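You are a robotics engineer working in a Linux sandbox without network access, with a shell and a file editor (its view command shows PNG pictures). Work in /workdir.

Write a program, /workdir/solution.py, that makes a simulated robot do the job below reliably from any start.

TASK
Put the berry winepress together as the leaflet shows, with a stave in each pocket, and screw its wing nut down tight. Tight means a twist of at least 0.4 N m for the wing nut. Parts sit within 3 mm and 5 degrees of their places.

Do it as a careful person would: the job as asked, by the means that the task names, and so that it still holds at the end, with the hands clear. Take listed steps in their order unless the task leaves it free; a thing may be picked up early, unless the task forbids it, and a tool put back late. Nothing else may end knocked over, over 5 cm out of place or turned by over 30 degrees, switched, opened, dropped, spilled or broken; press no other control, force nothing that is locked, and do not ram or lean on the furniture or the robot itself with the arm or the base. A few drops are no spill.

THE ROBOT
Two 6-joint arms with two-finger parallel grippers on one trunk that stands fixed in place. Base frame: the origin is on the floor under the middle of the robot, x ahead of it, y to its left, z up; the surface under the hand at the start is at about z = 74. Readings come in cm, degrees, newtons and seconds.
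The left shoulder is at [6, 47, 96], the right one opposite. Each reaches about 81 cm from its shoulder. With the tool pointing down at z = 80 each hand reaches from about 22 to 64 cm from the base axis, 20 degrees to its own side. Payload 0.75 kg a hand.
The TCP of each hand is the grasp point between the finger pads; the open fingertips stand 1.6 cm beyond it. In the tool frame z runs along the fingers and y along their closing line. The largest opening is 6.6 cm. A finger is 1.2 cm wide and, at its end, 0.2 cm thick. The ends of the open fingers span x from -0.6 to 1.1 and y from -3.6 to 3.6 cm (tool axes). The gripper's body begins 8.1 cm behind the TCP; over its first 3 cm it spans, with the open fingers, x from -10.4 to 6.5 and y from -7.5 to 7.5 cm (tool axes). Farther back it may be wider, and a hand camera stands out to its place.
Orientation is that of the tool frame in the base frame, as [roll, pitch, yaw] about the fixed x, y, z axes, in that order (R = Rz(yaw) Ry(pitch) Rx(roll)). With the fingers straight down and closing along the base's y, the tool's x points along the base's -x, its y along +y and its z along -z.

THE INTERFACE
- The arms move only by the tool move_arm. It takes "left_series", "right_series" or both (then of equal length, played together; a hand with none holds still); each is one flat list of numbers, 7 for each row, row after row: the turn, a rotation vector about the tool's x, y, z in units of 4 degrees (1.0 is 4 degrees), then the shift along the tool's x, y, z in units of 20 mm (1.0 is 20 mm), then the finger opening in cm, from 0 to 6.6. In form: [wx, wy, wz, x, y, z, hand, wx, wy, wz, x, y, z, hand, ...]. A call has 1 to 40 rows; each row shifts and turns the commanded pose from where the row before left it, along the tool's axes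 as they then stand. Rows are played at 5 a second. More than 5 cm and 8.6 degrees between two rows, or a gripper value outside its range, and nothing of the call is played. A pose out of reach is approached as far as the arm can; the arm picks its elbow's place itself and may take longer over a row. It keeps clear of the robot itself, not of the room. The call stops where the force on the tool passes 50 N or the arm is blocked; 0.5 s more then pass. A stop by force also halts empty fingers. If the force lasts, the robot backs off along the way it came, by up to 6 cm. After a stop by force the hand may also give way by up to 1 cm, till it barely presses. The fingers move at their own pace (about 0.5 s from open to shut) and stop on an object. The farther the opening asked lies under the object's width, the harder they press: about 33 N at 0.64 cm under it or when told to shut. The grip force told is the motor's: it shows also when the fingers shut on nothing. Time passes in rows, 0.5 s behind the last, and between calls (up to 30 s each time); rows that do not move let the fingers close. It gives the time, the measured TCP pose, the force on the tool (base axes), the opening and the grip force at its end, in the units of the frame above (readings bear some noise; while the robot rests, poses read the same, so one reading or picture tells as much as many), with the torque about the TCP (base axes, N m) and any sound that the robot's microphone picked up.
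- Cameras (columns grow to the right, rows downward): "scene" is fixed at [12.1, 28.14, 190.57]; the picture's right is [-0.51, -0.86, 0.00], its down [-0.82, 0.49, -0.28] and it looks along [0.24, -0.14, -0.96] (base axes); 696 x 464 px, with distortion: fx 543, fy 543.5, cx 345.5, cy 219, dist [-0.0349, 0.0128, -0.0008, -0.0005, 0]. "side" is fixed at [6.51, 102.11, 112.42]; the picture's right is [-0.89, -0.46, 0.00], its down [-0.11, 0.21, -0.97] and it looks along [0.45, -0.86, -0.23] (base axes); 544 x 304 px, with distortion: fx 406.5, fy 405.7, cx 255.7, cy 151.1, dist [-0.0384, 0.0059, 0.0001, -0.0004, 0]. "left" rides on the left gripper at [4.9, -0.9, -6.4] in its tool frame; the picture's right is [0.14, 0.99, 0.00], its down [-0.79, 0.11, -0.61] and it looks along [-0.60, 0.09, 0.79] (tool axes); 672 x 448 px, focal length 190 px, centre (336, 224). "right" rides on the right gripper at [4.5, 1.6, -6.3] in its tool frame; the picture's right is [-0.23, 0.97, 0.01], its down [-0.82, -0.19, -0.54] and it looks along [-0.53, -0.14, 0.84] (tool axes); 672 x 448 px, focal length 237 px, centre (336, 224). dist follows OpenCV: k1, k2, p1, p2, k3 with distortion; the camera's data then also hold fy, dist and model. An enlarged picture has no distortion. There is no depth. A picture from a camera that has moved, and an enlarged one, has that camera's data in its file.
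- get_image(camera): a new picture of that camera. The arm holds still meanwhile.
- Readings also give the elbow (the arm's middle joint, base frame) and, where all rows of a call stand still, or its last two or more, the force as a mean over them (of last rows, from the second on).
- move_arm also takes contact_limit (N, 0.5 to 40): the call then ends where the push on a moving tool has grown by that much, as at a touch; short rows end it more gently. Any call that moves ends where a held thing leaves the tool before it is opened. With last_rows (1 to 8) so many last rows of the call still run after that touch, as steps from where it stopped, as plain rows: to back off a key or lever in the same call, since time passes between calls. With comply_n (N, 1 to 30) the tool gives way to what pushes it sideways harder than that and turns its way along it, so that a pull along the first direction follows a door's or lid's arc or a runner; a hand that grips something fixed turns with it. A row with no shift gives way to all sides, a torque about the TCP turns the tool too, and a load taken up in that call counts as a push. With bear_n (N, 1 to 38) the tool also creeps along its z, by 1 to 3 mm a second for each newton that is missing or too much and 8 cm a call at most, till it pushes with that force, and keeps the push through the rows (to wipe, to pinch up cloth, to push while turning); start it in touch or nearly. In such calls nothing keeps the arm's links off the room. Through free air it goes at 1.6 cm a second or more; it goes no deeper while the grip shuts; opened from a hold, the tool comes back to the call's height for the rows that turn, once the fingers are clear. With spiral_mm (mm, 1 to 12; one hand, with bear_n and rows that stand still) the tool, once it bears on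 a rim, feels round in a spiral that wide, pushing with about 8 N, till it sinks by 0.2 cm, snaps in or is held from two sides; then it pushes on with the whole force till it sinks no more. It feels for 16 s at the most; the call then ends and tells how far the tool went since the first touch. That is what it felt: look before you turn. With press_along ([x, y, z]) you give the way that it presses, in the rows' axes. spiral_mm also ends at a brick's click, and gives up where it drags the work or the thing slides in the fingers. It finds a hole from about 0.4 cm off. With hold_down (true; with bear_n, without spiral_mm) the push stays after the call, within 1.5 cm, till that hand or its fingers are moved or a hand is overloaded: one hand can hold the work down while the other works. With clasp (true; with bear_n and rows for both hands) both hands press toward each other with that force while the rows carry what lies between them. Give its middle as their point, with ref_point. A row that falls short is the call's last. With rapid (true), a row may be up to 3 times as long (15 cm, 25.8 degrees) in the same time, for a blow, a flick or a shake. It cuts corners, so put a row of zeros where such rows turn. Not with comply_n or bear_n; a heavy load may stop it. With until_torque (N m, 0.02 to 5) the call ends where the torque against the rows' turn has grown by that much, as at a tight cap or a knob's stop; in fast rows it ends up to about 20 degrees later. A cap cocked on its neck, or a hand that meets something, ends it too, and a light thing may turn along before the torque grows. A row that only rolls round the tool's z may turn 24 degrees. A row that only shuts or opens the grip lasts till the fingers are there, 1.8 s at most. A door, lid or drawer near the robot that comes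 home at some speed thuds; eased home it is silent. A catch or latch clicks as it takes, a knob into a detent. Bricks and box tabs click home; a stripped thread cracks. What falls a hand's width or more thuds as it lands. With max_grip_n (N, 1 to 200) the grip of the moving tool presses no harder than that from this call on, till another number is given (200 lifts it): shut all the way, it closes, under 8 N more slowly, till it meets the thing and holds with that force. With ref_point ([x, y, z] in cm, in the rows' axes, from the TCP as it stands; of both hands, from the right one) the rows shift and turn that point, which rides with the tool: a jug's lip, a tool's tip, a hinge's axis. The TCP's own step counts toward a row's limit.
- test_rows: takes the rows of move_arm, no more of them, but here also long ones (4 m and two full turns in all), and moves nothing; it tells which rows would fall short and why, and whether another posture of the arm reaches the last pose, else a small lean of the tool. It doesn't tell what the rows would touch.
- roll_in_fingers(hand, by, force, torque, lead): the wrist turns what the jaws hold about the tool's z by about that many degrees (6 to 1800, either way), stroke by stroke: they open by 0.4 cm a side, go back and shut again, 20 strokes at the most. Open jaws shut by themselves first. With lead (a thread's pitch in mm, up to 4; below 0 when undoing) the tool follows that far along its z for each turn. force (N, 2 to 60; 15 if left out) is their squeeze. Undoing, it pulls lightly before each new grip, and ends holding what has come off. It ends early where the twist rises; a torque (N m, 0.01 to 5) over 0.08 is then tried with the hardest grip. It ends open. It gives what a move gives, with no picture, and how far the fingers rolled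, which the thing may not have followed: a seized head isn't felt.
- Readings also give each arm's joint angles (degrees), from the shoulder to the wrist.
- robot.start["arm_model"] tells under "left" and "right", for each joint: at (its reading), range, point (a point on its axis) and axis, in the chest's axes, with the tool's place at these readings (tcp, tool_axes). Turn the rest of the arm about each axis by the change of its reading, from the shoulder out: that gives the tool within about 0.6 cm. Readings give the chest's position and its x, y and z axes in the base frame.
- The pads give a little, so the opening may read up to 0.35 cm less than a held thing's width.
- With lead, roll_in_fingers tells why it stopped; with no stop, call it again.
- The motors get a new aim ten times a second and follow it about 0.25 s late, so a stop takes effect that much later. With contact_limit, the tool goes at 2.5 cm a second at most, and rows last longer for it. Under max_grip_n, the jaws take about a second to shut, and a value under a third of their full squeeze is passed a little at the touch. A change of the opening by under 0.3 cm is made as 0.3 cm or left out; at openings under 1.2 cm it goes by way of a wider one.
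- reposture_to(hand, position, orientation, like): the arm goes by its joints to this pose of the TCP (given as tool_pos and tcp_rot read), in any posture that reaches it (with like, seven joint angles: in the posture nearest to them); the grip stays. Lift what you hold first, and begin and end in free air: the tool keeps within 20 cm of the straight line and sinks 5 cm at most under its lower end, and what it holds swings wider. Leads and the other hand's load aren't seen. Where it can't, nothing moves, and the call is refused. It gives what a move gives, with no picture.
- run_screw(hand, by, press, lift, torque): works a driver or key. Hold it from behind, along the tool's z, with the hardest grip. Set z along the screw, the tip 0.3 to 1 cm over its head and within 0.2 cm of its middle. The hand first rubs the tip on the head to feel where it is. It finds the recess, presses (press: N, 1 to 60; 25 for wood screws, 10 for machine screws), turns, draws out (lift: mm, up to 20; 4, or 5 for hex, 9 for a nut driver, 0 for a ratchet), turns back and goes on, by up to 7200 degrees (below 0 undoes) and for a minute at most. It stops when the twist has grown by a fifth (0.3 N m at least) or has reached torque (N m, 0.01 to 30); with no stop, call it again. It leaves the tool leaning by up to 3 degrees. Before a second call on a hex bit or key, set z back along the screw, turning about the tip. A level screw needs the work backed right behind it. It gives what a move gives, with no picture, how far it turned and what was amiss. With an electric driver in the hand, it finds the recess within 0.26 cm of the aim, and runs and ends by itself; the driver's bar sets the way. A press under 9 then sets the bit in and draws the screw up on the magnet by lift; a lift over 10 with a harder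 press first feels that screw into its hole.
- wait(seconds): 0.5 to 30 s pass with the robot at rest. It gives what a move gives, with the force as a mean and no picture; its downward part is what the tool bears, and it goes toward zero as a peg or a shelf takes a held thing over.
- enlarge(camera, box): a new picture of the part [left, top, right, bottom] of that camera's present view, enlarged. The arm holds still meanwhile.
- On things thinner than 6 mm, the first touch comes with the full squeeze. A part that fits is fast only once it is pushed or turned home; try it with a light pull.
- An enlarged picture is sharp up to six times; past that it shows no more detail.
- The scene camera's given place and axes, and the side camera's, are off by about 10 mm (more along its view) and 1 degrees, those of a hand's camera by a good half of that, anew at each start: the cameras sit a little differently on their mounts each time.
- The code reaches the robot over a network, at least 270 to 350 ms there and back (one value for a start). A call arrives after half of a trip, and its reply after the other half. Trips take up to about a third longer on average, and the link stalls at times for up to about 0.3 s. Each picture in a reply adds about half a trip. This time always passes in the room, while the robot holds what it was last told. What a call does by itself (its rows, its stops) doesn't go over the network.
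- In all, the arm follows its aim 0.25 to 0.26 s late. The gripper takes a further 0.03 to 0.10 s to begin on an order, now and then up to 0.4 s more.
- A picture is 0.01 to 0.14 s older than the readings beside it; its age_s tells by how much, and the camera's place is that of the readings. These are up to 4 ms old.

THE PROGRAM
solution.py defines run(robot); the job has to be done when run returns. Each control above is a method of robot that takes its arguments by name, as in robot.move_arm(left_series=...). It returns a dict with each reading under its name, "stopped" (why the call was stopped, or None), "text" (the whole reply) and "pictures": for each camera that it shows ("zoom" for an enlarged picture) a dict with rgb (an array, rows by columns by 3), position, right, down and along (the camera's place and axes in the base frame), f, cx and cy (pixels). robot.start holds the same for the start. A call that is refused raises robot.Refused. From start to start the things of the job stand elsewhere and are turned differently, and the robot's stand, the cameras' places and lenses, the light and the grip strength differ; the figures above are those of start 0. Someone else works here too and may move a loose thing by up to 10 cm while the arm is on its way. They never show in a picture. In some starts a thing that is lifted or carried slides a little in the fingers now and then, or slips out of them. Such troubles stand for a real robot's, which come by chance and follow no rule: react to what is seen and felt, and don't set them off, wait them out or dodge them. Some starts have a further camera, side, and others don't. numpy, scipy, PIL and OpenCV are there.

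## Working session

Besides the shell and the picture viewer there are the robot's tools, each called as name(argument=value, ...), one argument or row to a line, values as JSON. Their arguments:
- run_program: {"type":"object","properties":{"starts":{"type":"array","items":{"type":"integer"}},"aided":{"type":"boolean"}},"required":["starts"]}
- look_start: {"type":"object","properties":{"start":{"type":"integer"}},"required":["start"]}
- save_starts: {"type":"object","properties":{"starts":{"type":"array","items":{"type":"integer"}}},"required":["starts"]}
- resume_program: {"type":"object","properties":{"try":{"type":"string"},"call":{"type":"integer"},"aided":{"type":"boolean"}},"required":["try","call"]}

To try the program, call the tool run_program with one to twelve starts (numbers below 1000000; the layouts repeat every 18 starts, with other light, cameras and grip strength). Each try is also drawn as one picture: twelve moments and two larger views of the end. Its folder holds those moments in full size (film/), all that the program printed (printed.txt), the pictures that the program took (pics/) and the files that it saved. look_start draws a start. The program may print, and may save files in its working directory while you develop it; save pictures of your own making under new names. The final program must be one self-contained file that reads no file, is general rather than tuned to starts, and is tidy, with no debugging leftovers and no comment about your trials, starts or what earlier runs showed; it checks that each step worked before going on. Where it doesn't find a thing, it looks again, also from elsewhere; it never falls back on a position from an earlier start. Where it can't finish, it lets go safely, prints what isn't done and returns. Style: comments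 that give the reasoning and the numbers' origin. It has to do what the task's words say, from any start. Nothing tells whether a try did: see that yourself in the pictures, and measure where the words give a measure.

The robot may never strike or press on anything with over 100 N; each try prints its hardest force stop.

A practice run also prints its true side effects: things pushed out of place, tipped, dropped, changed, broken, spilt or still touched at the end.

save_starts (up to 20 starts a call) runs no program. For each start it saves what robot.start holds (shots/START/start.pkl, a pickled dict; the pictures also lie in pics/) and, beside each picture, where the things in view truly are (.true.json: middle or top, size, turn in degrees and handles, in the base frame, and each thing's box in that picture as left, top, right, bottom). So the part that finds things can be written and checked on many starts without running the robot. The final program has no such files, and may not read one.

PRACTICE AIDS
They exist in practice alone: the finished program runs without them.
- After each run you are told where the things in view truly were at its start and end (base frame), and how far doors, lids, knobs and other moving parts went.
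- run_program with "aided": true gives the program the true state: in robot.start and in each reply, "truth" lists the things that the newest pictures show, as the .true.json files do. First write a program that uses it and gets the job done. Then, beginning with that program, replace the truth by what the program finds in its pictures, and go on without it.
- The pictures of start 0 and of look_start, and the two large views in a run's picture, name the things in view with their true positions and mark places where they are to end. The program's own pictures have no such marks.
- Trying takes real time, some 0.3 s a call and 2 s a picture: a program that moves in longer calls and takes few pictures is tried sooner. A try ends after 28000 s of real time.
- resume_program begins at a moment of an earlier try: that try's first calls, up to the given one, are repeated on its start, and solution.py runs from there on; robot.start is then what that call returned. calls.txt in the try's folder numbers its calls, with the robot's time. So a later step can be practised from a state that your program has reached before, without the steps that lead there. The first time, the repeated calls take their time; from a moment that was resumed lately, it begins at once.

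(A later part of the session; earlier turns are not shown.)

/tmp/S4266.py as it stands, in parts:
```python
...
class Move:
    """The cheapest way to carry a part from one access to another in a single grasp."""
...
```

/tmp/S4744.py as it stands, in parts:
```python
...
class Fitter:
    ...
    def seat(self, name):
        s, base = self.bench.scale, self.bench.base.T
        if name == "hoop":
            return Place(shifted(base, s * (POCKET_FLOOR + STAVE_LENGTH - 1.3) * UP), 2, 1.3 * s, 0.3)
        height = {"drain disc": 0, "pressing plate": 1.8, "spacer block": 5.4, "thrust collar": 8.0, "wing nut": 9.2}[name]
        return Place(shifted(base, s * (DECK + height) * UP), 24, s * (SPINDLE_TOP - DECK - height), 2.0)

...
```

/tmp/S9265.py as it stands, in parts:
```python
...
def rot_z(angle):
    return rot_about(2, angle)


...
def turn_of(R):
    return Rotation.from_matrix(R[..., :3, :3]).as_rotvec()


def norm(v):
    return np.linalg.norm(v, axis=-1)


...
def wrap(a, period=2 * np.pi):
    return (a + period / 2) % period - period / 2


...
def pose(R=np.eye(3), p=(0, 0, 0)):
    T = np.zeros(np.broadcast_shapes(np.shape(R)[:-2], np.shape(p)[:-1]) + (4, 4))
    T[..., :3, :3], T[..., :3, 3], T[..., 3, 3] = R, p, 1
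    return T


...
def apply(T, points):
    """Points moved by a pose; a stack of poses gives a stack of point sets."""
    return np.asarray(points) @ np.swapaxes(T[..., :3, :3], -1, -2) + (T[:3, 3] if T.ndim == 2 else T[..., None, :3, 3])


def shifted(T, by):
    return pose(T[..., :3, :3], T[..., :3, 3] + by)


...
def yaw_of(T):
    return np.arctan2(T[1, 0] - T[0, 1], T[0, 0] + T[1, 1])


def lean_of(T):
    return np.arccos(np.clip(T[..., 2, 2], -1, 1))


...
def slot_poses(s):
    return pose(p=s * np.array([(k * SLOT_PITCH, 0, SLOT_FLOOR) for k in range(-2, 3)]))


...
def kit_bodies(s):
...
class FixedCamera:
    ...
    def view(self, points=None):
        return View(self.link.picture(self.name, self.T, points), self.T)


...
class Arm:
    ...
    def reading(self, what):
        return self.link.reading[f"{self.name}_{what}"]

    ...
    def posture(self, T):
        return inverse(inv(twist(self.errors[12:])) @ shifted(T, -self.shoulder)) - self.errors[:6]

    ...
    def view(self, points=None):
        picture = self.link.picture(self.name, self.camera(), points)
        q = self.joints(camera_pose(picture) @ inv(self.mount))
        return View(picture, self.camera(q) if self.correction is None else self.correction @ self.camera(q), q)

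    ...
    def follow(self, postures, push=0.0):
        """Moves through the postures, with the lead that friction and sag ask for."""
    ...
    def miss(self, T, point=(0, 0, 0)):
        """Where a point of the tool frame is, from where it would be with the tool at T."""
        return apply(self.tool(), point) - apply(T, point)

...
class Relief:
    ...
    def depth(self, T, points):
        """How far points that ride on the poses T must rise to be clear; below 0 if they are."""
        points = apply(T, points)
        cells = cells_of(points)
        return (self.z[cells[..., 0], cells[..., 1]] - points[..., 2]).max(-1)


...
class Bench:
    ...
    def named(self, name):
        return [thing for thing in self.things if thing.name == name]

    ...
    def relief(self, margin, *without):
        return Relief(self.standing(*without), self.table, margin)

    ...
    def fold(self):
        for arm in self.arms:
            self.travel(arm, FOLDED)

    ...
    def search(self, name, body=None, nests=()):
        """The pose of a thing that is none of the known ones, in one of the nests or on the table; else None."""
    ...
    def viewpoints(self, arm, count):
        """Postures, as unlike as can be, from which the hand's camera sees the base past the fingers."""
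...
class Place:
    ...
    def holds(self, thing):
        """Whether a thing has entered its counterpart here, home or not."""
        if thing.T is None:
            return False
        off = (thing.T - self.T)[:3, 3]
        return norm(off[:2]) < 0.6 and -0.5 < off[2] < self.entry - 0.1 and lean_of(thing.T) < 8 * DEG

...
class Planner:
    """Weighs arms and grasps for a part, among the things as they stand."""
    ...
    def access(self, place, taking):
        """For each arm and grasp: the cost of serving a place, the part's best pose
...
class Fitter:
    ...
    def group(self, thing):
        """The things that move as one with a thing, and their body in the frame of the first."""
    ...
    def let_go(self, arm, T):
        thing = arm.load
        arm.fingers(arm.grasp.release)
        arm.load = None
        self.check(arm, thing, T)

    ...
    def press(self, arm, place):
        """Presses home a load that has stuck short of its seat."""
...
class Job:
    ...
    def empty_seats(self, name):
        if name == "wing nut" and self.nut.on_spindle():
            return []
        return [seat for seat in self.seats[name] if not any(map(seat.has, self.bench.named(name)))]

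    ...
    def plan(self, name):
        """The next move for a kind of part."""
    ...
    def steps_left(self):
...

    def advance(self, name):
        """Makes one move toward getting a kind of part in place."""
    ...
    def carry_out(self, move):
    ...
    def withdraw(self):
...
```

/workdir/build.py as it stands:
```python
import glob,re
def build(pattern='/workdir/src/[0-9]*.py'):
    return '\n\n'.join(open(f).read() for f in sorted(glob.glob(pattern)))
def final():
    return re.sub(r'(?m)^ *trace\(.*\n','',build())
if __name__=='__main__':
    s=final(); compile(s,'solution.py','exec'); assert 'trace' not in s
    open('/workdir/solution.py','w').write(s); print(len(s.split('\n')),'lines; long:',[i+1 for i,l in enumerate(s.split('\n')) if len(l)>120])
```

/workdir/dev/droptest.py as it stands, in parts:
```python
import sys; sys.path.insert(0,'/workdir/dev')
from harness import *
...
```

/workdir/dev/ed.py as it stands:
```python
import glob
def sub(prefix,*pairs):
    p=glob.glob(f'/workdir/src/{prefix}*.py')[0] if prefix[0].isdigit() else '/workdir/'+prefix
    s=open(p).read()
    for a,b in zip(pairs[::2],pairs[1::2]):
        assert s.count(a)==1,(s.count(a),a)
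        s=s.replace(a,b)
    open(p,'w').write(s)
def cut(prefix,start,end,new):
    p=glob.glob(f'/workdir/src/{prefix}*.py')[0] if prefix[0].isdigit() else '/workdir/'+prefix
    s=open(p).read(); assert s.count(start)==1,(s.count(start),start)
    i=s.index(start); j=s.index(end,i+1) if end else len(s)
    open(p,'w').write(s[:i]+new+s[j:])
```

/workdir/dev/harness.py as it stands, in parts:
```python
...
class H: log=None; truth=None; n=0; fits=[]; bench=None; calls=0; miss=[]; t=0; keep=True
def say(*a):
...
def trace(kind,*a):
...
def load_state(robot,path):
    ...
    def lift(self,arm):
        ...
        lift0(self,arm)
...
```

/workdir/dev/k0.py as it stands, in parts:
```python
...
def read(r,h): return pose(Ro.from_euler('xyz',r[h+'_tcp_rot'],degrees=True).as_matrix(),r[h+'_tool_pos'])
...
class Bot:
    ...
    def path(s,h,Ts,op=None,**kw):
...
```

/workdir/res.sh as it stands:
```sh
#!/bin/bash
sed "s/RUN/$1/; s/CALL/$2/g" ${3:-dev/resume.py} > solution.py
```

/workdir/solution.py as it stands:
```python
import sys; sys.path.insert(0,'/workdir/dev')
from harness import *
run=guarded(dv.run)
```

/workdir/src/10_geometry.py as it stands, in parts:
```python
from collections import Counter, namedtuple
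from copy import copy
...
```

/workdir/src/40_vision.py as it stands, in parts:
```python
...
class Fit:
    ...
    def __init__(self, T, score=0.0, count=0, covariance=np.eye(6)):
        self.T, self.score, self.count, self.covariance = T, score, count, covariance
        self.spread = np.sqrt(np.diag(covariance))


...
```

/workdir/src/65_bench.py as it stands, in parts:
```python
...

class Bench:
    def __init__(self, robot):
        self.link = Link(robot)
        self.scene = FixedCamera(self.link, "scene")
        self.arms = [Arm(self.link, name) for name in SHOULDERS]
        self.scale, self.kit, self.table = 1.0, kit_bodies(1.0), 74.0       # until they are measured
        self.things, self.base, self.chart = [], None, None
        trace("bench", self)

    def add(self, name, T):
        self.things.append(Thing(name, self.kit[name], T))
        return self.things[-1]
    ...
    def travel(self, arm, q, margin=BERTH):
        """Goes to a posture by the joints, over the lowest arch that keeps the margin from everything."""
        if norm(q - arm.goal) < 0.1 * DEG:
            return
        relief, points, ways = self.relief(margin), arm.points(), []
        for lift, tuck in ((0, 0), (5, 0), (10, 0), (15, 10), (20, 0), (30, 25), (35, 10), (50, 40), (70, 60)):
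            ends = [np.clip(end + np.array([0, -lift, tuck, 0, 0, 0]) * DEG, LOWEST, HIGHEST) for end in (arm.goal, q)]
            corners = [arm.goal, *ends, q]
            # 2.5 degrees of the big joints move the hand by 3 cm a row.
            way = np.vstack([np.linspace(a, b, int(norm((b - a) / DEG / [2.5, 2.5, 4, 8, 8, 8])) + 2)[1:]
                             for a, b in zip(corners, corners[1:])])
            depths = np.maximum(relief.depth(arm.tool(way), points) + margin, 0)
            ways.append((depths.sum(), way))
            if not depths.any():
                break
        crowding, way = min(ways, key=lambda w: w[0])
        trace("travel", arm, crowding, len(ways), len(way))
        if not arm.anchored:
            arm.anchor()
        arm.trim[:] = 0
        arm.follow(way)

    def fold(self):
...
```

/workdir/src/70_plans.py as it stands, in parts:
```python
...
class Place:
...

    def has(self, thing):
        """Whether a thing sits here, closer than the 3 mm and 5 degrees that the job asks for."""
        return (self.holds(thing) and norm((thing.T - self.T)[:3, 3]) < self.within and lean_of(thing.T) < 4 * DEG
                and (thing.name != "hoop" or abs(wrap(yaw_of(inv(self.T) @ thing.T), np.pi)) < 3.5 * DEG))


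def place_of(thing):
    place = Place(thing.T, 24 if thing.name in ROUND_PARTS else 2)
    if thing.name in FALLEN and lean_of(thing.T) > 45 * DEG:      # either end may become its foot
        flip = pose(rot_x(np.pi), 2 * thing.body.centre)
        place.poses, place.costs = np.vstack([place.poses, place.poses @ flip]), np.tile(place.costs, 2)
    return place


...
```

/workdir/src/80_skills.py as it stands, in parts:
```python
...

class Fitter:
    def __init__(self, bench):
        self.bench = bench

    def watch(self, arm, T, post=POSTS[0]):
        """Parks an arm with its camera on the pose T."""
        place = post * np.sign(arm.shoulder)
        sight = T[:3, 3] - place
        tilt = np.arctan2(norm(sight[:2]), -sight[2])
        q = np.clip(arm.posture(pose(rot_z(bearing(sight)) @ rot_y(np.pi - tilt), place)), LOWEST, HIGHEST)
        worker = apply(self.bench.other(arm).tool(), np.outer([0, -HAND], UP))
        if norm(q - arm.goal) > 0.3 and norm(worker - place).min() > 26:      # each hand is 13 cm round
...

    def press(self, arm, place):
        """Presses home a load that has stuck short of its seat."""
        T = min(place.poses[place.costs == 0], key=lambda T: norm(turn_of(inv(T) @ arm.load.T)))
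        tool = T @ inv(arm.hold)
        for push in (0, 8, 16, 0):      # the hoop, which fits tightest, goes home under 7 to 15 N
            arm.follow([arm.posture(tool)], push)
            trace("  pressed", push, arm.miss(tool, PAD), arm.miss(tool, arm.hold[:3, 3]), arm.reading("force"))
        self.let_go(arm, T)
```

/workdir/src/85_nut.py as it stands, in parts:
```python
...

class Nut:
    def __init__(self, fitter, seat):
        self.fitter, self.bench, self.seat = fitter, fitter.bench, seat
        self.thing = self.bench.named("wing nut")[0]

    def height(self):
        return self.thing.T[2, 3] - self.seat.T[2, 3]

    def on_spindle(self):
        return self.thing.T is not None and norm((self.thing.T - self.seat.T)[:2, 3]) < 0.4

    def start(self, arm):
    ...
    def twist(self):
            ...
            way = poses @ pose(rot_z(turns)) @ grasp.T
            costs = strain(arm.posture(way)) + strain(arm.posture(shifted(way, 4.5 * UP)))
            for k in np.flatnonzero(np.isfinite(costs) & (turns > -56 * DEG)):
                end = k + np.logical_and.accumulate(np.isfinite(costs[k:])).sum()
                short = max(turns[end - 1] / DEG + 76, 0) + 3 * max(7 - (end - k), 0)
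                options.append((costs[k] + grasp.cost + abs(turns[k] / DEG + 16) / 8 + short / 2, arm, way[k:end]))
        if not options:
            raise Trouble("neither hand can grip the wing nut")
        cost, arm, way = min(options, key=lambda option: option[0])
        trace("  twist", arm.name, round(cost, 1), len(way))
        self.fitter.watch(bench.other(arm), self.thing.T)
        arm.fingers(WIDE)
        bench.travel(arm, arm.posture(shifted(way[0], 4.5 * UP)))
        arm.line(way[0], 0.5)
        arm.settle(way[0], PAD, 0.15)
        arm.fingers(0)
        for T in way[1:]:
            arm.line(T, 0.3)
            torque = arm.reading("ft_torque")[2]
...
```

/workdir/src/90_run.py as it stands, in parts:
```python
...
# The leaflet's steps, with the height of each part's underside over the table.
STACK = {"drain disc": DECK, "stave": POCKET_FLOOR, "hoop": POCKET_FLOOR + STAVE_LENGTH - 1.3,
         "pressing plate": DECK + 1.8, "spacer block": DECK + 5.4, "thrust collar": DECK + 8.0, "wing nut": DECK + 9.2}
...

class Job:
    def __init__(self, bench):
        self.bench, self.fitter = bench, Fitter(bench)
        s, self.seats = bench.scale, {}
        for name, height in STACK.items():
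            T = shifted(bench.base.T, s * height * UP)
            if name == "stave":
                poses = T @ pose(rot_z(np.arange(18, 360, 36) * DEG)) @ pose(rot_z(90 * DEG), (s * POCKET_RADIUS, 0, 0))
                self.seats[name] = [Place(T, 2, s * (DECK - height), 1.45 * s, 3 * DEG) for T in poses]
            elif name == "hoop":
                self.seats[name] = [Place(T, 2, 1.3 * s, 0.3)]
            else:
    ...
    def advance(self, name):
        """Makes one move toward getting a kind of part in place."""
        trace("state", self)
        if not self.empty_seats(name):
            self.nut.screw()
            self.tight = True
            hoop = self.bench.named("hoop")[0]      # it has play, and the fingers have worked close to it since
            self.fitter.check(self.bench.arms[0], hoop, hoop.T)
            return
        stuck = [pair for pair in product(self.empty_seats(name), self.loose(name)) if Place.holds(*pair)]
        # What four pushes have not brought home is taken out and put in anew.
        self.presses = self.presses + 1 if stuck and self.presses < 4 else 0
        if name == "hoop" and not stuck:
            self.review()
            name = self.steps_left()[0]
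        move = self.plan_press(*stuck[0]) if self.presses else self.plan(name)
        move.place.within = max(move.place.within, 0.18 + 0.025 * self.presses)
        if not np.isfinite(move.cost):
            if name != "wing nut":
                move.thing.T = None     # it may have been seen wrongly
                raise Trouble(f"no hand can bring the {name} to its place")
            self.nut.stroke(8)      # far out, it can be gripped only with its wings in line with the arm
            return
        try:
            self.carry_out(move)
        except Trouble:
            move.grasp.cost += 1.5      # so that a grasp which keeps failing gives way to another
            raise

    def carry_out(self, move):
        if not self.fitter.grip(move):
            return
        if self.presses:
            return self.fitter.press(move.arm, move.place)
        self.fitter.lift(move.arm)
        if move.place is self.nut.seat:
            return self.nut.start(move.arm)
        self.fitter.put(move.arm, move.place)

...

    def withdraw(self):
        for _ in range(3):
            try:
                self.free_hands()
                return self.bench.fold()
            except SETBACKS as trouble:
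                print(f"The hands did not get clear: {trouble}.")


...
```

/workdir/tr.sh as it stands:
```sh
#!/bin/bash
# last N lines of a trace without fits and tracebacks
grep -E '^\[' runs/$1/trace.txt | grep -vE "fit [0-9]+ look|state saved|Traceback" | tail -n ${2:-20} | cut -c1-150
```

View /tmp/a.png

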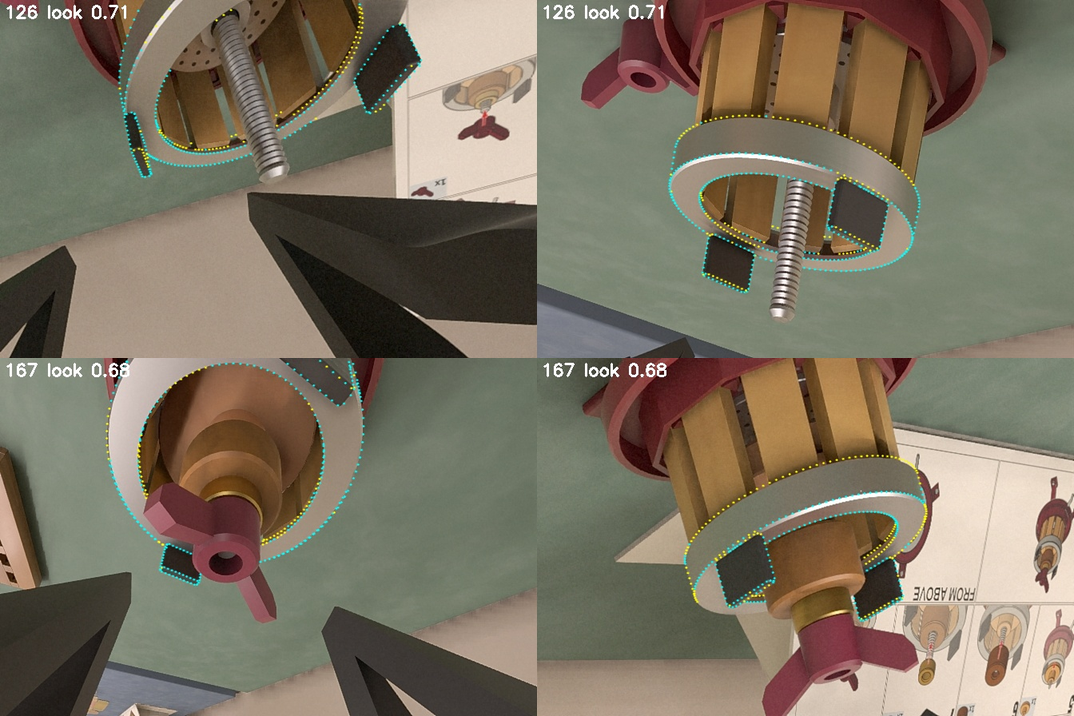

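```bash
cd /workdir && cat > /tmp/e.py <<'EOF'
import sys; sys.path.insert(0,'/workdir/dev')
from ed import *
cut('70','''    def has(self, thing):''','''

def place_of''','''    def has(self, thing):
        """Whether a thing sits here, foot and middle closer than the 3 mm and 5 degrees that the job asks for."""
        if not self.holds(thing) or lean_of(thing.T) > 4 * DEG:
            return False
        T, marks = inv(self.T) @ thing.T, np.outer([0, thing.body.centre[2]], UP)
        turned = thing.name == "hoop" and abs(wrap(yaw_of(T), np.pi)) > 3.5 * DEG
        return norm(apply(T, marks) - marks).max() < self.within and not turned
''')
cut('80','''    def press(self, arm, place):''',None,'''    def press(self, arm, place):
        """Presses home and centres a load that has stuck short of its seat."""
        T = min(place.poses[place.costs == 0], key=lambda T: norm(turn_of(inv(T) @ arm.load.T)))
        aim = tool = T @ inv(arm.hold)
        for push in (0, 8, 16, 4, 0, 0):        # the hoop, which fits tightest, goes home under 7 to 15 N
            arm.follow([arm.posture(aim)], push)
            trace("  pressed", push, arm.miss(tool, PAD), arm.miss(tool, arm.hold[:3, 3]), arm.reading("force"))
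            aim = shifted(aim, -np.clip(0.6 * arm.miss(tool, arm.hold[:3, 3]), -0.12, 0.12) * [1, 1, 0])
        place.within = min(place.within + 0.025, 0.28)      # what pressing does not better may use up the reserve
        self.let_go(arm, T)
''')
sub('90','''        move.place.within = max(move.place.within, 0.18 + 0.025 * self.presses)
''','','''POCKET_FLOOR + STAVE_LENGTH - 1.3,''','''POCKET_FLOOR + STAVE_LENGTH - 1.35,''')
EOF
python /tmp/e.py
cat > /tmp/s.py <<'EOF'
import glob,re,sys,numpy as np,collections
np.set_printoptions(precision=2,suppress=True)
D=collections.defaultdict(list); Z=collections.defaultdict(list)
for f in sorted(sum((glob.glob(f'/workdir/runs/{a}*/trace.txt') for a in sys.argv[1:]),[])):
    for l in open(f):
        m=re.search(r'fit \d+ (look|take) (.*?) (\d\.\d\d) ',l)
        if m: name=m.group(2)
        m=re.search(r'sits \[(.*?)\]',l)
        if m:
            v=np.array(m.group(1).split(),float); h={'stave':4,'hoop':1.8,'pressing plate':1.8}.get(name,1)
            D[name].append(max(np.linalg.norm(v[:3]),np.linalg.norm(v[:3]+np.cross(np.radians(v[3:]),[0,0,h])))); Z[name].append(v[2])
for k,v in D.items(): print(k,len(v),np.sort(v)[-12:],'z %.2f'%np.median(Z[k]))
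EOF
python /tmp/s.py 038 049; ls runs/049_start93/states runs/049_start101/states | tr '\n' ' '
```

```text
drain disc 24 [0.08 0.08 0.09 0.09 0.09 0.09 0.09 0.1  0.1  0.11 0.12 0.13] z 0.01
stave 242 [0.08 0.08 0.08 0.08 0.09 0.09 0.09 0.09 0.1  0.1  0.11 0.13] z 0.00
hoop 73 [0.24 0.25 0.25 0.27 0.32 0.38 0.4  0.45 0.49 0.49 0.56 0.6 ] z 0.01
pressing plate 24 [0.08 0.08 0.09 0.09 0.1  0.1  0.11 0.11 0.11 0.12 0.14 0.29] z -0.04
spacer block 23 [0.08 0.08 0.08 0.08 0.08 0.09 0.09 0.1  0.1  0.11 0.11 0.12] z 0.00
thrust collar 25 [0.07 0.07 0.07 0.07 0.09 0.09 0.1  0.1  0.11 0.12 0.13 0.3 ] z 0.00
wing nut 25 [0.2  0.21 0.24 0.25 0.27 0.3  0.3  0.3  0.33 0.35 0.36 0.39] z -0.19
runs/049_start101/states: 118.pkl 155.pkl 186.pkl 217.pkl 247.pkl 278.pkl 304.pkl 332.pkl 368.pkl 399.pkl 429.pkl 488.pkl 507.pkl 538.pkl 567.pkl 597.pkl 631.pkl 80.pkl 824.pkl  runs/049_start93/states: 129.pkl 160.pkl 193.pkl 220.pkl 247.pkl 274.pkl 299.pkl 326.pkl 357.pkl 401.pkl 433.pkl 492.pkl 501.pkl 532.pkl 566.pkl 597.pkl 634.pkl 95.pkl 
```

```bash
cd /workdir && cat > dev/hooptest.py <<'EOF'
import sys; sys.path.insert(0,'/workdir/dev')
from harness import *
@guarded
def run(robot):
    load_state(robot,'/workdir/runs/RUN/states/CALL.pkl'); J=Job(H.bench)
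    for _ in range(5):
        if J.empty_seats('hoop'): J.advance('hoop')
    H.bench.fold(); H.bench.scene.view()
    for t in H.truth:
        if t['name'] in('hoop','drain disc'): say(t['name'],t['centre'],t['tilt'])
EOF
./res.sh 049_start93 492 dev/hooptest.py
```

```text
(no output)
```

resume_program(
  try="049_start93",
  call=492,
  aided=true,
)

```text
start 93: the program ran to its end; ended at 1170 s after 33 calls; force stops 0; side effects: none; picture: runs/050_start93/film.png
truly, at the start (base frame, cm): stave middle [28.9, 38.9, 79.4], turned 111.0 degrees; stave middle [30.3, 35.3, 79.4], turned 111.0 degrees; stave middle [31.7, 31.6, 79.4], turned 111.0 degrees; stave middle [33.1, 28.0, 79.4], turned 111.0 degrees; stave middle [34.6, 24.3, 79.4], turned 108.0 degrees; stave middle [36.5, -10.6, 79.4], turned 98.0 degrees; stave middle [37.3, -14.4, 79.4], turned 101.0 degrees; stave middle [38.1, -18.2, 79.4], turned 101.0 degrees; stave middle [38.9, -22.1, 79.4], turned 101.0 degrees; stave middle [39.6, -25.9, 79.4], turned 101.0 degrees; drain disc middle [46.7, 35.7, 75.5], turned -67.0 degrees; pressing plate middle [33.4, 9.7, 76.4], turned 73.0 degrees; spacer block middle [43.9, -39.7, 75.9], turned 158.0 degrees; thrust collar middle [44.0, -4.2, 75.2], turned 56.0 degrees; hoop middle [66.4, -38.5, 76.4], turned -127.0 degrees; wing nut middle [50.8, -5.6, 76.3], turned 68.0 degrees
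truly, at the end (base frame, cm): stave middle [50.5, 3.3, 81.9], turned -30.0 degrees; stave middle [48.5, 5.6, 81.9], turned -66.0 degrees; stave middle [55.4, 11.7, 81.9], turned -30.0 degrees; stave middle [49.7, 11.2, 81.9], turned 42.0 degrees; stave middle [57.8, 6.6, 81.9], turned -102.0 degrees; stave middle [48.1, 8.6, 81.9], turned 78.0 degrees; stave middle [57.4, 9.5, 81.9], turned 114.0 degrees; stave middle [52.4, 12.4, 81.9], turned -174.0 degrees; stave middle [53.5, 2.7, 81.9], turned 6.0 degrees; stave middle [56.3, 3.9, 81.9], turned 42.0 degrees; drain disc middle [52.9, 7.6, 81.0], turned 164.0 degrees; pressing plate middle [33.4, 9.7, 76.4], turned 73.0 degrees; spacer block middle [43.9, -39.7, 75.9], turned 158.0 degrees; thrust collar middle [44.0, -4.2, 75.2], turned 56.0 degrees; hoop middle [53.0, 7.4, 86.3], turned -84.0 degrees; wing nut middle [50.8, -5.6, 76.3], turned 68.0 degrees
```

```bash
cd /workdir && ./tr.sh 050_start93 24; ./res.sh 049_start101 488 dev/hooptest.py
```

```text
[493] PRESS hoop -2.2 left (0, 33, 0, 0.5, 0) [-0.16  5.5   3.14]
[497]   fit 1 anchor base 0.57 536 [54.02  7.91 74.62] yaw 6.3 lean 0.1 sd [0.08 0.12 0.07]
[502]   sits [0.03 0.05 0.01 0.06 0.12 0.08]
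[509]    settle 5 [0.11 0.02 0.14] [-0.03  0.02  0.03]
[509]   gripped 0.53 0.49 [-0.03  0.02  0.  ]
[510]   pressed 0 [0.05 0.16 0.07] [0.06 0.18 0.03] [-4.2, 3.0, 4.5]
[511]   pressed 8 [0.08 0.14 0.1 ] [0.1  0.16 0.05] [-13.9, 15.0, 4.7]
[512]   pressed 16 [0.09 0.24 0.01] [ 0.12  0.27 -0.03] [5.3, -1.5, 13.3]
[513]   pressed 4 [ 0.03 -0.08  0.02] [ 0.07 -0.07  0.02] [-1.6, 5.1, 5.7]
[514]   pressed 0 [ 0.01 -0.12  0.05] [ 0.04 -0.11  0.04] [1.6, 1.7, -0.3]
[515]   pressed 0 [-0.12 -0.03  0.07] [-0.11 -0.02  0.06] [19.0, -14.8, -5.2]
[521]   sits [ 0.02 -0.07 -0.01  0.28 -0.16 -0.45]
[525] drain disc [52.9, 7.6, 81.0] 0
[525] hoop [53.0, 7.4, 86.3] 0
```

resume_program(
  try="049_start101",
  call=488,
  aided=true,
)

```text
start 101: the program ran to its end; ended at 1136 s after 29 calls; force stops 0; side effects: none; picture: runs/051_start101/film.png
truly, at the start (base frame, cm): stave middle [45.7, 29.0, 77.9], turned 84.0 degrees; stave middle [45.2, 25.2, 77.9], turned 83.0 degrees; stave middle [44.8, 21.4, 77.9], turned 83.0 degrees; stave middle [44.3, 17.5, 77.9], turned 83.0 degrees; stave middle [43.9, 13.7, 77.9], turned 83.0 degrees; stave middle [47.2, -13.8, 77.9], turned 105.0 degrees; stave middle [48.2, -17.5, 77.9], turned 105.0 degrees; stave middle [49.2, -21.2, 77.9], turned 105.0 degrees; stave middle [50.1, -25.0, 77.9], turned 105.0 degrees; stave middle [51.1, -28.7, 77.9], turned 105.0 degrees; drain disc middle [63.3, -23.1, 74.2], turned 29.0 degrees; pressing plate middle [41.2, 4.1, 75.0], turned -127.0 degrees; spacer block middle [56.4, 45.7, 74.6], turned 59.0 degrees; thrust collar middle [49.7, -43.1, 73.9], turned 162.0 degrees; hoop middle [65.7, 14.7, 75.0], turned -167.0 degrees; wing nut middle [42.4, -39.3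, 74.9], turned -116.0 degrees
truly, at the end (base frame, cm): stave middle [55.0, 0.5, 80.4], turned 138.0 degrees; stave middle [57.8, -0.6, 80.5], turned 174.0 degrees; stave middle [58.6, 8.8, 80.4], turned 174.0 degrees; stave middle [61.4, 7.6, 80.4], turned 138.0 degrees; stave middle [53.5, 3.0, 80.4], turned 102.0 degrees; stave middle [62.9, 5.0, 80.4], turned 102.0 degrees; stave middle [53.8, 6.0, 80.4], turned 66.0 degrees; stave middle [60.6, -0.2, 80.4], turned -150.0 degrees; stave middle [62.6, 2.0, 80.4], turned 66.0 degrees; stave middle [55.8, 8.2, 80.4], turned 30.0 degrees; drain disc middle [58.1, 4.0, 79.6], turned -6.0 degrees; pressing plate middle [41.2, 4.1, 75.0], turned -127.0 degrees; spacer block middle [56.4, 45.7, 74.6], turned 59.0 degrees; thrust collar middle [49.7, -43.1, 73.9], turned 162.0 degrees; hoop middle [58.2, 4.0, 84.8], turned -96.0 degrees; wing nut middle [42.4, -39.3, 74.9], turned -116.0 degrees
```

```bash
cd /workdir && ./tr.sh 051_start101 24
```

```text
[489] PRESS hoop -1.3 left (0, 41, 0, 0.5, 0) [-0.39  5.61  3.27]
[490]   fit 1 anchor base 0.55 556 [58.1   3.74 73.55] yaw -6.4 lean 0.1 sd [0.07 0.13 0.07]
[494]   sits [-0.    0.02  0.02  0.07 -0.03 -0.05]
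[501]    settle 5 [-0.04 -0.05  0.26] [0.08 0.04 0.15]
[501]   gripped 0.51 0.48 [0.08 0.02 0.14]
[502]   pressed 0 [0.09 0.1  0.21] [0.12 0.11 0.19] [-17.2, 14.0, 4.7]
[503]   pressed 8 [0.12 0.18 0.15] [0.17 0.17 0.16] [-5.3, 4.7, 7.2]
[504]   pressed 16 [ 0.04  0.16 -0.  ] [0.09 0.15 0.  ] [-2.0, 3.7, 9.7]
[505]   pressed 4 [0.01 0.12 0.01] [0.06 0.11 0.02] [-11.0, 13.3, 2.9]
[506]   pressed 0 [-0.05 -0.04  0.09] [-0.   -0.04  0.07] [-14.1, 15.9, 0.3]
[507]   pressed 0 [-0.04 -0.06  0.04] [ 0.01 -0.06  0.04] [11.0, -9.6, 6.1]
[513]   sits [-0.02 -0.08  0.04 -0.22 -0.24  0.53]
[517] drain disc [58.1, 4.0, 79.6] 0
[517] hoop [58.2, 4.0, 84.8] 1
```

```bash
cd /workdir && python build.py && awk 'length>120{print NR": "$0}' solution.py; python - <<'EOF'
import ast,re,collections
s=open('/workdir/solution.py').read(); t=ast.parse(s)
words=collections.Counter(re.findall(r'[A-Za-z_]\w*',re.sub(r'(?s)""".*?"""|#[^\n]*','',s)))
defs=set()
for n in ast.walk(t):
    if isinstance(n,(ast.FunctionDef,ast.ClassDef)): defs.add(n.name)
    if isinstance(n,ast.Name) and isinstance(n.ctx,ast.Store): defs.add(n.id)
    if isinstance(n,ast.Attribute) and isinstance(n.ctx,ast.Store): defs.add(n.attr)
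    if isinstance(n,ast.alias): defs.add(n.asname or n.name)
print('once:',[d for d in defs if words[d]<2])
loads={n.attr for n in ast.walk(t) if isinstance(n,ast.Attribute) and isinstance(n.ctx,ast.Load)}
print('attr never read:',{n.attr for n in ast.walk(t) if isinstance(n,ast.Attribute) and isinstance(n.ctx,ast.Store)}-loads)
for f in ast.walk(t):
    if isinstance(f,ast.FunctionDef):
        st={n.id for n in ast.walk(f) if isinstance(n,ast.Name) and isinstance(n.ctx,ast.Store)}|{a.arg for a in f.args.args}
        ld={n.id for n in ast.walk(f) if isinstance(n,ast.Name) and isinstance(n.ctx,ast.Load)}
        if st-ld-{'_','self'}: print(f.name,st-ld-{'_','self'})
print('no doc:',[f.name for f in ast.walk(t) if isinstance(f,(ast.FunctionDef,ast.ClassDef)) and not ast.get_docstring(f) and f.end_lineno-f.lineno>4 and f.name!='__init__'])
EOF
```

```text
1919 lines; long: [264, 1435, 1825, 1918]
264: LOOSE_PARTS = ("hoop", "pressing plate", "drain disc", "spacer block", "wing nut", "thrust collar")    # large ones first
1435:         if best.score < 0.2:        # in two views at once, a wrong fit finds a tenth of the edges and a right one a third
1825:                 moves.append(Move(cost + grasp.cost - 20 * higher, thing, bench.arms[a], grasp, T, access.lift[a, g], seat))
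1918:     print(f"Not done: {', '.join(job.steps_left())}." if job.steps_left() else "The press is together and its nut is tight.")
once: ['__len__', 'run', 'crowding']
attr never read: {'covariance'}
edges {'eye'}
travel {'crowding'}
twist {'cost'}
no doc: ['rot_about', 'base_body', 'kit_bodies', 'Bench', 'place_of', 'Fitter', 'Nut', 'Job', 'run', 'call', 'send', 'carry_out', 'withdraw', 'misfit']
```

```bash
cd /workdir && for s in 98 100; do grep -E "push|torque|nut height|twist" runs/049_start$s/trace.txt | tail -16 | cut -c1-100; echo; done
```

```text
[781]   push 124 lag 1.4 force 18
[782]   push 114 lag -0.5 force 17
[783]   push 106 lag -0.3 force 20
[784]   push 100 lag 1.6 force 22
[785]   push 95 lag 4.5 force 27
[786]   push 91 lag 9.1 force 32
[787]   push 85 lag 11.1 force 29
[788]   push 83 lag 16.4 force 42
[792]   nut height -0.043 yaw 28.5
[792]   twist left 4.5 24
[797]   torque 0.74 [12.1, -21.5, 0.0] 3.0
[798]   torque 0.66 [12.6, -18.8, -2.0] 2.97
[799]   torque 0.6 [15.9, -23.7, -2.9] 2.94
[800]   torque 1.05 [14.0, -22.4, -1.8] 2.94
[801]   torque 1.18 [11.2, -19.4, -0.7] 2.97
[805]   nut height -0.039 yaw 25.4

[768]   push 175 lag 4.4 force 21
[769]   push 164 lag 1.6 force 7
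[770]   push 158 lag 3.2 force 21
[771]   push 151 lag 4.1 force 22
[772]   push 142 lag 3.8 force 21
[773]   push 134 lag 3.2 force 21
[774]   push 126 lag 3.8 force 22
[775]   push 115 lag 1.0 force 22
[776]   push 108 lag 1.5 force 23
[777]   push 100 lag 1.5 force 27
[778]   push 95 lag 4.8 force 31
[779]   push 92 lag 9.3 force 36
[783]   nut height -0.037 yaw 124.6
[783]   twist right 7.6 20
[788]   torque 1.21 [24.6, 10.2, -1.1] 3.84
[792]   nut height -0.031 yaw 115.7
```

```bash
cd /workdir && cat > dev/slips.py <<'EOF'
import glob,re,sys,numpy as np
n=0
for f in sorted(sum((glob.glob(f'/workdir/runs/{a}*/trace.txt') for a in sys.argv[1:]),[])):
    txt=open(f).read()
    if 'calibrated' not in txt or 'wing nut' not in txt or 'INJECT' in txt or 'PLAN hoop' not in txt: continue
    out=[]; k=0; n+=1
    for l in txt.split('\n'):
        m=re.search(r'(PLAN|PRESS) ([a-z ]+?) [-\d]',l)
        if m: name=m.group(2).split()[-1]
        if 'gripped' in l: k+=1
        m=re.search(r'slid \[(.*?)\]',l)
        if m:
            v=np.array(m.group(1).split(),float)
            if np.linalg.norm(v[:3])>.45 or np.linalg.norm(v[3:])>5: out.append('%s#%d %.1f/%.0f'%(name,k,np.linalg.norm(v[:3]),np.linalg.norm(v[3:])))
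        if 'TROUBLE' in l and ('left the tool' in l or 'slipped' in l): out.append('DROP %s#%d'%(name,k))
        if 'TROUBLE' in l and 'no longer' in l: out.append('MOVED %s#%d'%(name,k+1))
    if out: print(f.split('/')[3],*out,sep='; ')
print(n)
EOF
python dev/slips.py 02 03 04 | cut -c1-160
```

```text
034_start25; DROP block#15; nut#18 0.4/8
034_start26; stave#15 0.5/1
035_start27; plate#14 0.2/18
038_start32; MOVED plate#13
038_start34; DROP plate#14; MOVED plate#15; collar#17 0.6/1
038_start38; MOVED hoop#12
038_start44; hoop#13 0.6/4
038_start49; stave#2 0.5/2; stave#12 0.2/47; stave#12 0.2/46; MOVED collar#17
038_start72; DROP disc#1
049_start101; disc#1 0.5/1
049_start97; DROP collar#15
049_start99; plate#13 0.2/22; plate#13 0.1/29; plate#13 0.3/6
34
```

```bash
cd /workdir && cat > /tmp/e.py <<'EOF'
import sys; sys.path.insert(0,'/workdir/dev')
from ed import *
sub('30','''LOOSE_PARTS = ("hoop", "pressing plate", "drain disc", "spacer block", "wing nut", "thrust collar")    # large ones first''',
'''LOOSE_PARTS = ("hoop", "pressing plate", "drain disc", "spacer block", "wing nut", "thrust collar")     # by size''')
sub('80','''        if best.score < 0.2:        # in two views at once, a wrong fit finds a tenth of the edges and a right one a third''',
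'''        if best.score < 0.2:        # over two views, a wrong fit finds a tenth of the edges, a right one a third''')
sub('90','''                moves.append(Move(cost + grasp.cost - 20 * higher, thing, bench.arms[a], grasp, T, access.lift[a, g], seat))
''','''                cost += grasp.cost - 20 * higher        # 0.2 cm of height outweigh an awkward posture
                moves.append(Move(cost, thing, bench.arms[a], grasp, T, access.lift[a, g], seat))
''','''    print(f"Not done: {', '.join(job.steps_left())}." if job.steps_left() else "The press is together and its nut is tight.")
''','''    left = job.steps_left()
    print(f"Not done: {', '.join(left)}." if left else "The press is together and its nut is tight.")
''','''class Job:
''','''class Job:
    """Decides each move anew from where the parts were last seen, so that it can go on after any trouble."""

''','''    def carry_out(self, move):
''','''    def carry_out(self, move):
        """Grips the part, and presses it home or takes it to the move's place."""
''','''    def withdraw(self):
''','''    def withdraw(self):
        """Sets down what is still held and draws both arms up."""
''')
sub('40','''        self.T, self.score, self.count, self.covariance = T, score, count, covariance
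        self.spread = np.sqrt(np.diag(covariance))
''','''        self.T, self.score, self.count, self.spread = T, score, count, np.sqrt(np.diag(covariance))
''')
sub('65','''        crowding, way = min(ways, key=lambda w: w[0])
        trace("travel", arm, crowding, len(ways), len(way))
''','''        trace("travel", arm, min(w[0] for w in ways), len(ways), len(way))
''','''        arm.follow(way)
''','''        arm.follow(min(ways, key=lambda way: way[0])[1])
''','''class Bench:
''','''class Bench:
    """The table with all that is known to stand on it, the cameras and the arms."""

''')
sub('85','''        cost, arm, way = min(options, key=lambda option: option[0])
        trace("  twist", arm.name, round(cost, 1), len(way))
''','''        _, arm, way = min(options, key=lambda option: option[0])
        trace("  twist", arm.name, round(_, 1), len(way))
''','''class Nut:
''','''class Nut:
    """The wing nut on its way down the spindle."""

''')
sub('80','''class Fitter:
''','''class Fitter:
    """One hand works while the other's camera watches from the side."""

''')
sub('70','''def place_of(thing):
''','''def place_of(thing):
    """The place where a thing lies, in all the poses that look the same."""
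''')
sub('10','''from collections import Counter''','''"""Puts the berry winepress together and screws its wing nut down tight.

The leaflet's order is: drain disc, ten staves, hoop, pressing plate, spacer
block, thrust collar, wing nut.

The parts leave 1 to 3 mm of room, while the arms' readings err by degrees and
their force readings by 15 N.  So the work is guided by sight:

1. Drawings of the parts are fitted to the edges in the pictures.
2. Views of the bolted base from many postures calibrate both arms.
3. Each part is looked at before it is gripped, in the fingers, and in its seat.
4. What has been moved or has dropped is searched anew, and what has stuck is
   pressed home.
"""

from collections import Counter''')
EOF
python /tmp/e.py; python build.py; cat dev/t_plan.py
python - <<'EOF'
import sys; sys.path.insert(0,'/workdir/dev')
from harness import *
import glob,re
L={}
for d in sorted(glob.glob('runs/0[34]*')):
    s=int(d.split('start')[1]); 
    if not os.path.exists(d+'/trace.txt') or 'calibrated' not in open(d+'/trace.txt').read(): continue
    st=glob.glob(d+'/states/*.pkl')
    if not st: continue
    try: b=pickle.load(open(min(st,key=lambda p:int(os.path.basename(p)[:-4])),'rb'))[1]
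    except Exception as e: continue
    L[s%18]={t.name+str(i if t.name=='rack' else ''):(np.r_[t.T[:2,3],yaw_of(t.T)/DEG]).round().astype(int) for i,t in enumerate(b.things) if t.T is not None and t.name not in('stave','spout')}
for k in sorted(L): print(k,' '.join('%s%s'%(n.split()[-1][:2],','.join(map(str,v if n[:4] in('base','rack','leaf') else v[:2]))) for n,v in L[k].items()))
pickle.dump(L,open('dev/layouts.pkl','wb'))
EOF
```

```text
1945 lines; long: []
from harness import *
import harness; harness.say=lambda *a:None
def tag(m): return '%4.1f%s%d/%d%s'%(m.cost,m.arm.name[0],m.grasp.tag[0],m.grasp.tag[1],' r'[m.grasp.tag[2]]) if m.cost<999 else '  NONE  '
for s in map(int,sys.argv[1:]):
    _,b,_,_=pickle.load(open(f'/workdir/dev/states/{s}.pkl','rb')); J=Job(b); t0=time.time(); out=[]
    for name in STACK:
        while J.empty_seats(name):
            m=J.plan(name); out.append((name[:2] if name!='stave' else str(J.seats[name].index(m.place)) if m.place in J.seats[name] else 'relay')+':'+tag(m)); m.thing.T=m.place.T
    print(s,' '.join(out),'%.0fs'%(time.time()-t0),flush=True)
0 le66,40,-1 ba55,9,2 ra44,39,70 ra35,-9,95 ho36,15 pl50,-14 di57,51 bl43,-33 nu57,-30 co59,-19
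1 le74,16,-13 ba53,-9,-8 ra41,-32,63 ra37,20,85 ho59,7 pl37,3 di55,26 bl35,-52 nu62,-48 co54,-25
2 le75,19,-9 ba53,-4,-11 ra44,30,81 ra39,-30,68 ho58,15 pl52,-24 di64,45 bl28,-33 nu35,-7 co59,-36
3 le54,44,11 ba54,8,6 ra33,32,111 ra39,-18,102 ho67,-38 pl34,10 di48,36 bl45,-39 nu52,-5 co45,-4
4 le66,34,13 ba51,6,12 ra32,35,103 ra37,-22,90 ho50,32 pl64,-17 di32,9 bl65,-41 nu61,-30 co46,-19
5 le63,31,-1 ba48,0,-5 ra38,25,58 ra42,-21,70 ho32,1 pl54,-42 di44,47 bl43,-44 nu66,-11 co62,-41
6 le60,40,-3 ba43,16,-1 ra28,40,105 ra33,-6,46 ho47,27 pl58,-7 di40,58 bl30,-29 nu57,8 co42,5
7 le73,31,3 ba56,-3,-8 ra48,19,106 ra44,-35,65 ho39,1 pl64,-25 di49,39 bl31,-35 nu47,-19 co71,-37
8 le67,20,-17 ba47,1,-13 ra29,-7,49 ra38,32,81 ho57,25 pl36,14 di53,42 bl70,-22 nu41,-48 co27,-37
9 le68,7,-3 ba46,-10,-3 ra32,9,69 ra26,-29,99 ho48,8 pl34,-10 di56,-22 bl60,29 nu65,-52 co41,-27
10 le74,13,-7 ba55,-2,-8 ra37,22,84 ra35,-19,77 ho54,15 pl38,-1 di66,-15 bl57,34 nu39,-42 co59,-32
11 le79,32,3 ba58,4,-6 ra49,-22,104 ra45,21,83 ho66,14 pl41,4 di63,-23 bl56,45 nu42,-40 co49,-43
12 le73,19,-1 ba50,-1,-6 ra35,18,92 ra30,-18,85 ho54,-17 pl56,18 di40,38 bl38,-49 nu70,-26 co37,-35
13 le71,41,5 ba56,10,8 ra41,-15,89 ra35,33,94 ho57,30 pl37,14 di49,57 bl67,-40 nu52,-7 co62,-8
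14 le75,9,-19 ba53,-6,-11 ra29,-32,76 ra40,14,91 ho59,-37 pl54,10 di63,30 bl56,-19 nu35,-2 co66,-21
15 le59,14,-3 ba48,-11,-2 ra34,7,87 ra31,-36,82 ho27,-13 pl42,-26 di48,17 bl56,-21 nu65,-46 co54,-46
16 le78,18,-13 ba54,-2,-13 ra35,-18,80 ra50,19,100 ho46,-28 pl65,37 di51,42 bl37,8 nu39,-42 co24,-21
17 le73,19,-9 ba58,2,-10 ra42,-23,43 ra47,27,74 ho59,28 pl66,-32 di59,50 bl33,-8 nu68,-13 co42,-44
```

```bash
cd /workdir && nproc && cat > dev/t_synth.py <<'EOF'
import os; os.environ['OMP_NUM_THREADS']='1'; os.environ['OPENBLAS_NUM_THREADS']='1'
from harness import *
import harness,glob; harness.say=lambda *a:None; cv2.setNumThreads(1)
from scipy.spatial import cKDTree
L=pickle.load(open('/workdir/dev/layouts.pkl','rb')); R=sorted(glob.glob('/workdir/runs/049*'))
def P(v,z): return pose(rot_z(v[2]*DEG),(v[0],v[1],z))
def make(seed):
    rng=np.random.default_rng(seed); d=R[seed%len(R)]
    b=pickle.load(open(min(glob.glob(d+'/states/*.pkl'),key=lambda p:int(os.path.basename(p)[:-4])),'rb'))[1]; H.bench=b
    b.kit=kit_bodies(b.scale); l=L[rng.integers(18)]; b.things=[]; z=b.table
    b.base=b.add('base',P(l['base']+rng.uniform(-1,1,3)*[3,5,5],z)); b.add('spout',b.base.T); b.add('leaflet',b.base.T@inv(P(l['base'],z))@P(l['leaflet'],z))
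    def free(name,T):
        p=apply(T,b.kit[name].points)[:,:2]
        return p[:,0].min()>20 and cKDTree(np.vstack([apply(t.T,t.body.points)[:,:2] for t in b.things])).query(p)[0].min()>1.8 and b.relief(0.1).depth(T,b.kit[name].points*[1,1,0]+.1*UP)<0 and all(norm((t.T-T)[:3,3])>7 for t in b.named('hoop'))
    for side in(-1,1):
        while 1:
            c=[v for l in L.values() for n,v in l.items() if n[:4]=='rack' and (v[1]-l['base'][1])*side>0]
            T=P(c[rng.integers(len(c))]+rng.uniform(-1,1,3)*[5,6,15],z)
            if free('rack',T): break
        b.add('rack',T); [b.add('stave',T@s) for s in slot_poses(b.scale)]
    c=[v for l in L.values() for n,v in l.items() if n in LOOSE_PARTS]
    for name in LOOSE_PARTS:
        while 1:
            T=P(c[rng.integers(len(c))]+rng.uniform(-1,1,3)*[4,5,180],z)
            if free(name,T): break
        b.add(name,T)
    p=b.chart.places; b.chart.top=(p[...,0]>20)&(abs(p[...,1])<62)
    return b
def one(seed):
    try:
        b=make(seed); J=Job(b); out=[]; relays=0; worst=0
        for a in b.arms:
            if len({tuple(q) for q in b.viewpoints(a,12)})<12: out.append('few views')
        for name in STACK:
            n=0
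            while J.empty_seats(name):
                m=J.plan(name); n+=1
                if not np.isfinite(m.cost) or n>25: out.append('NONE %s at %s yaw %d left %d'%(name,m.thing.T[:2,3].round(),yaw_of(m.thing.T)/DEG,len(J.empty_seats(name)))); m.thing.T=J.empty_seats(name)[0].T; continue
                worst=max(worst,m.cost); m.thing.T=None
                if m.place in J.seats[name]: m.thing.T=m.place.T
                else: relays+=1; m.thing.T=Planner(b,m.thing,[m.arm],[m.grasp]).access(m.place,False).pose[0,0]
        return '%d base %s relays %d worst %.0f %s'%(seed,b.base.T[:2,3].round(),relays,worst,out or '')
    except Exception: return '%d EXC %s'%(seed,traceback.format_exc()[-300:])
if __name__=='__main__':
    import multiprocessing as mp
    with mp.Pool(int(sys.argv[3])) as p:
        for r in p.imap_unordered(one,range(int(sys.argv[1]),int(sys.argv[2]))): print(r,flush=True)
EOF
cd dev && time timeout 550 python t_synth.py 0 8 $(nproc) | head -20
```

```text
2
1 base [50. -3.] relays 0 worst 4 
0 base [ 47. -16.] relays 2 worst 11 
2 base [47. -8.] relays 0 worst 5 
3 base [51. -3.] relays 0 worst 5 
5 base [52. -1.] relays 0 worst 6 
4 base [56. 15.] relays 6 worst 13 
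6 base [46. -0.] relays 0 worst 6 
7 base [60.  5.] relays 3 worst 22 
real	1m51.709s
user	3m11.752s
sys	0m1.616s
```

```bash
cd /workdir/dev && (nohup python t_synth.py 8 140 2 > /workdir/dev/synth1.txt 2>&1 &); cd /workdir && python build.py
```

```text
1945 lines; long: []
```

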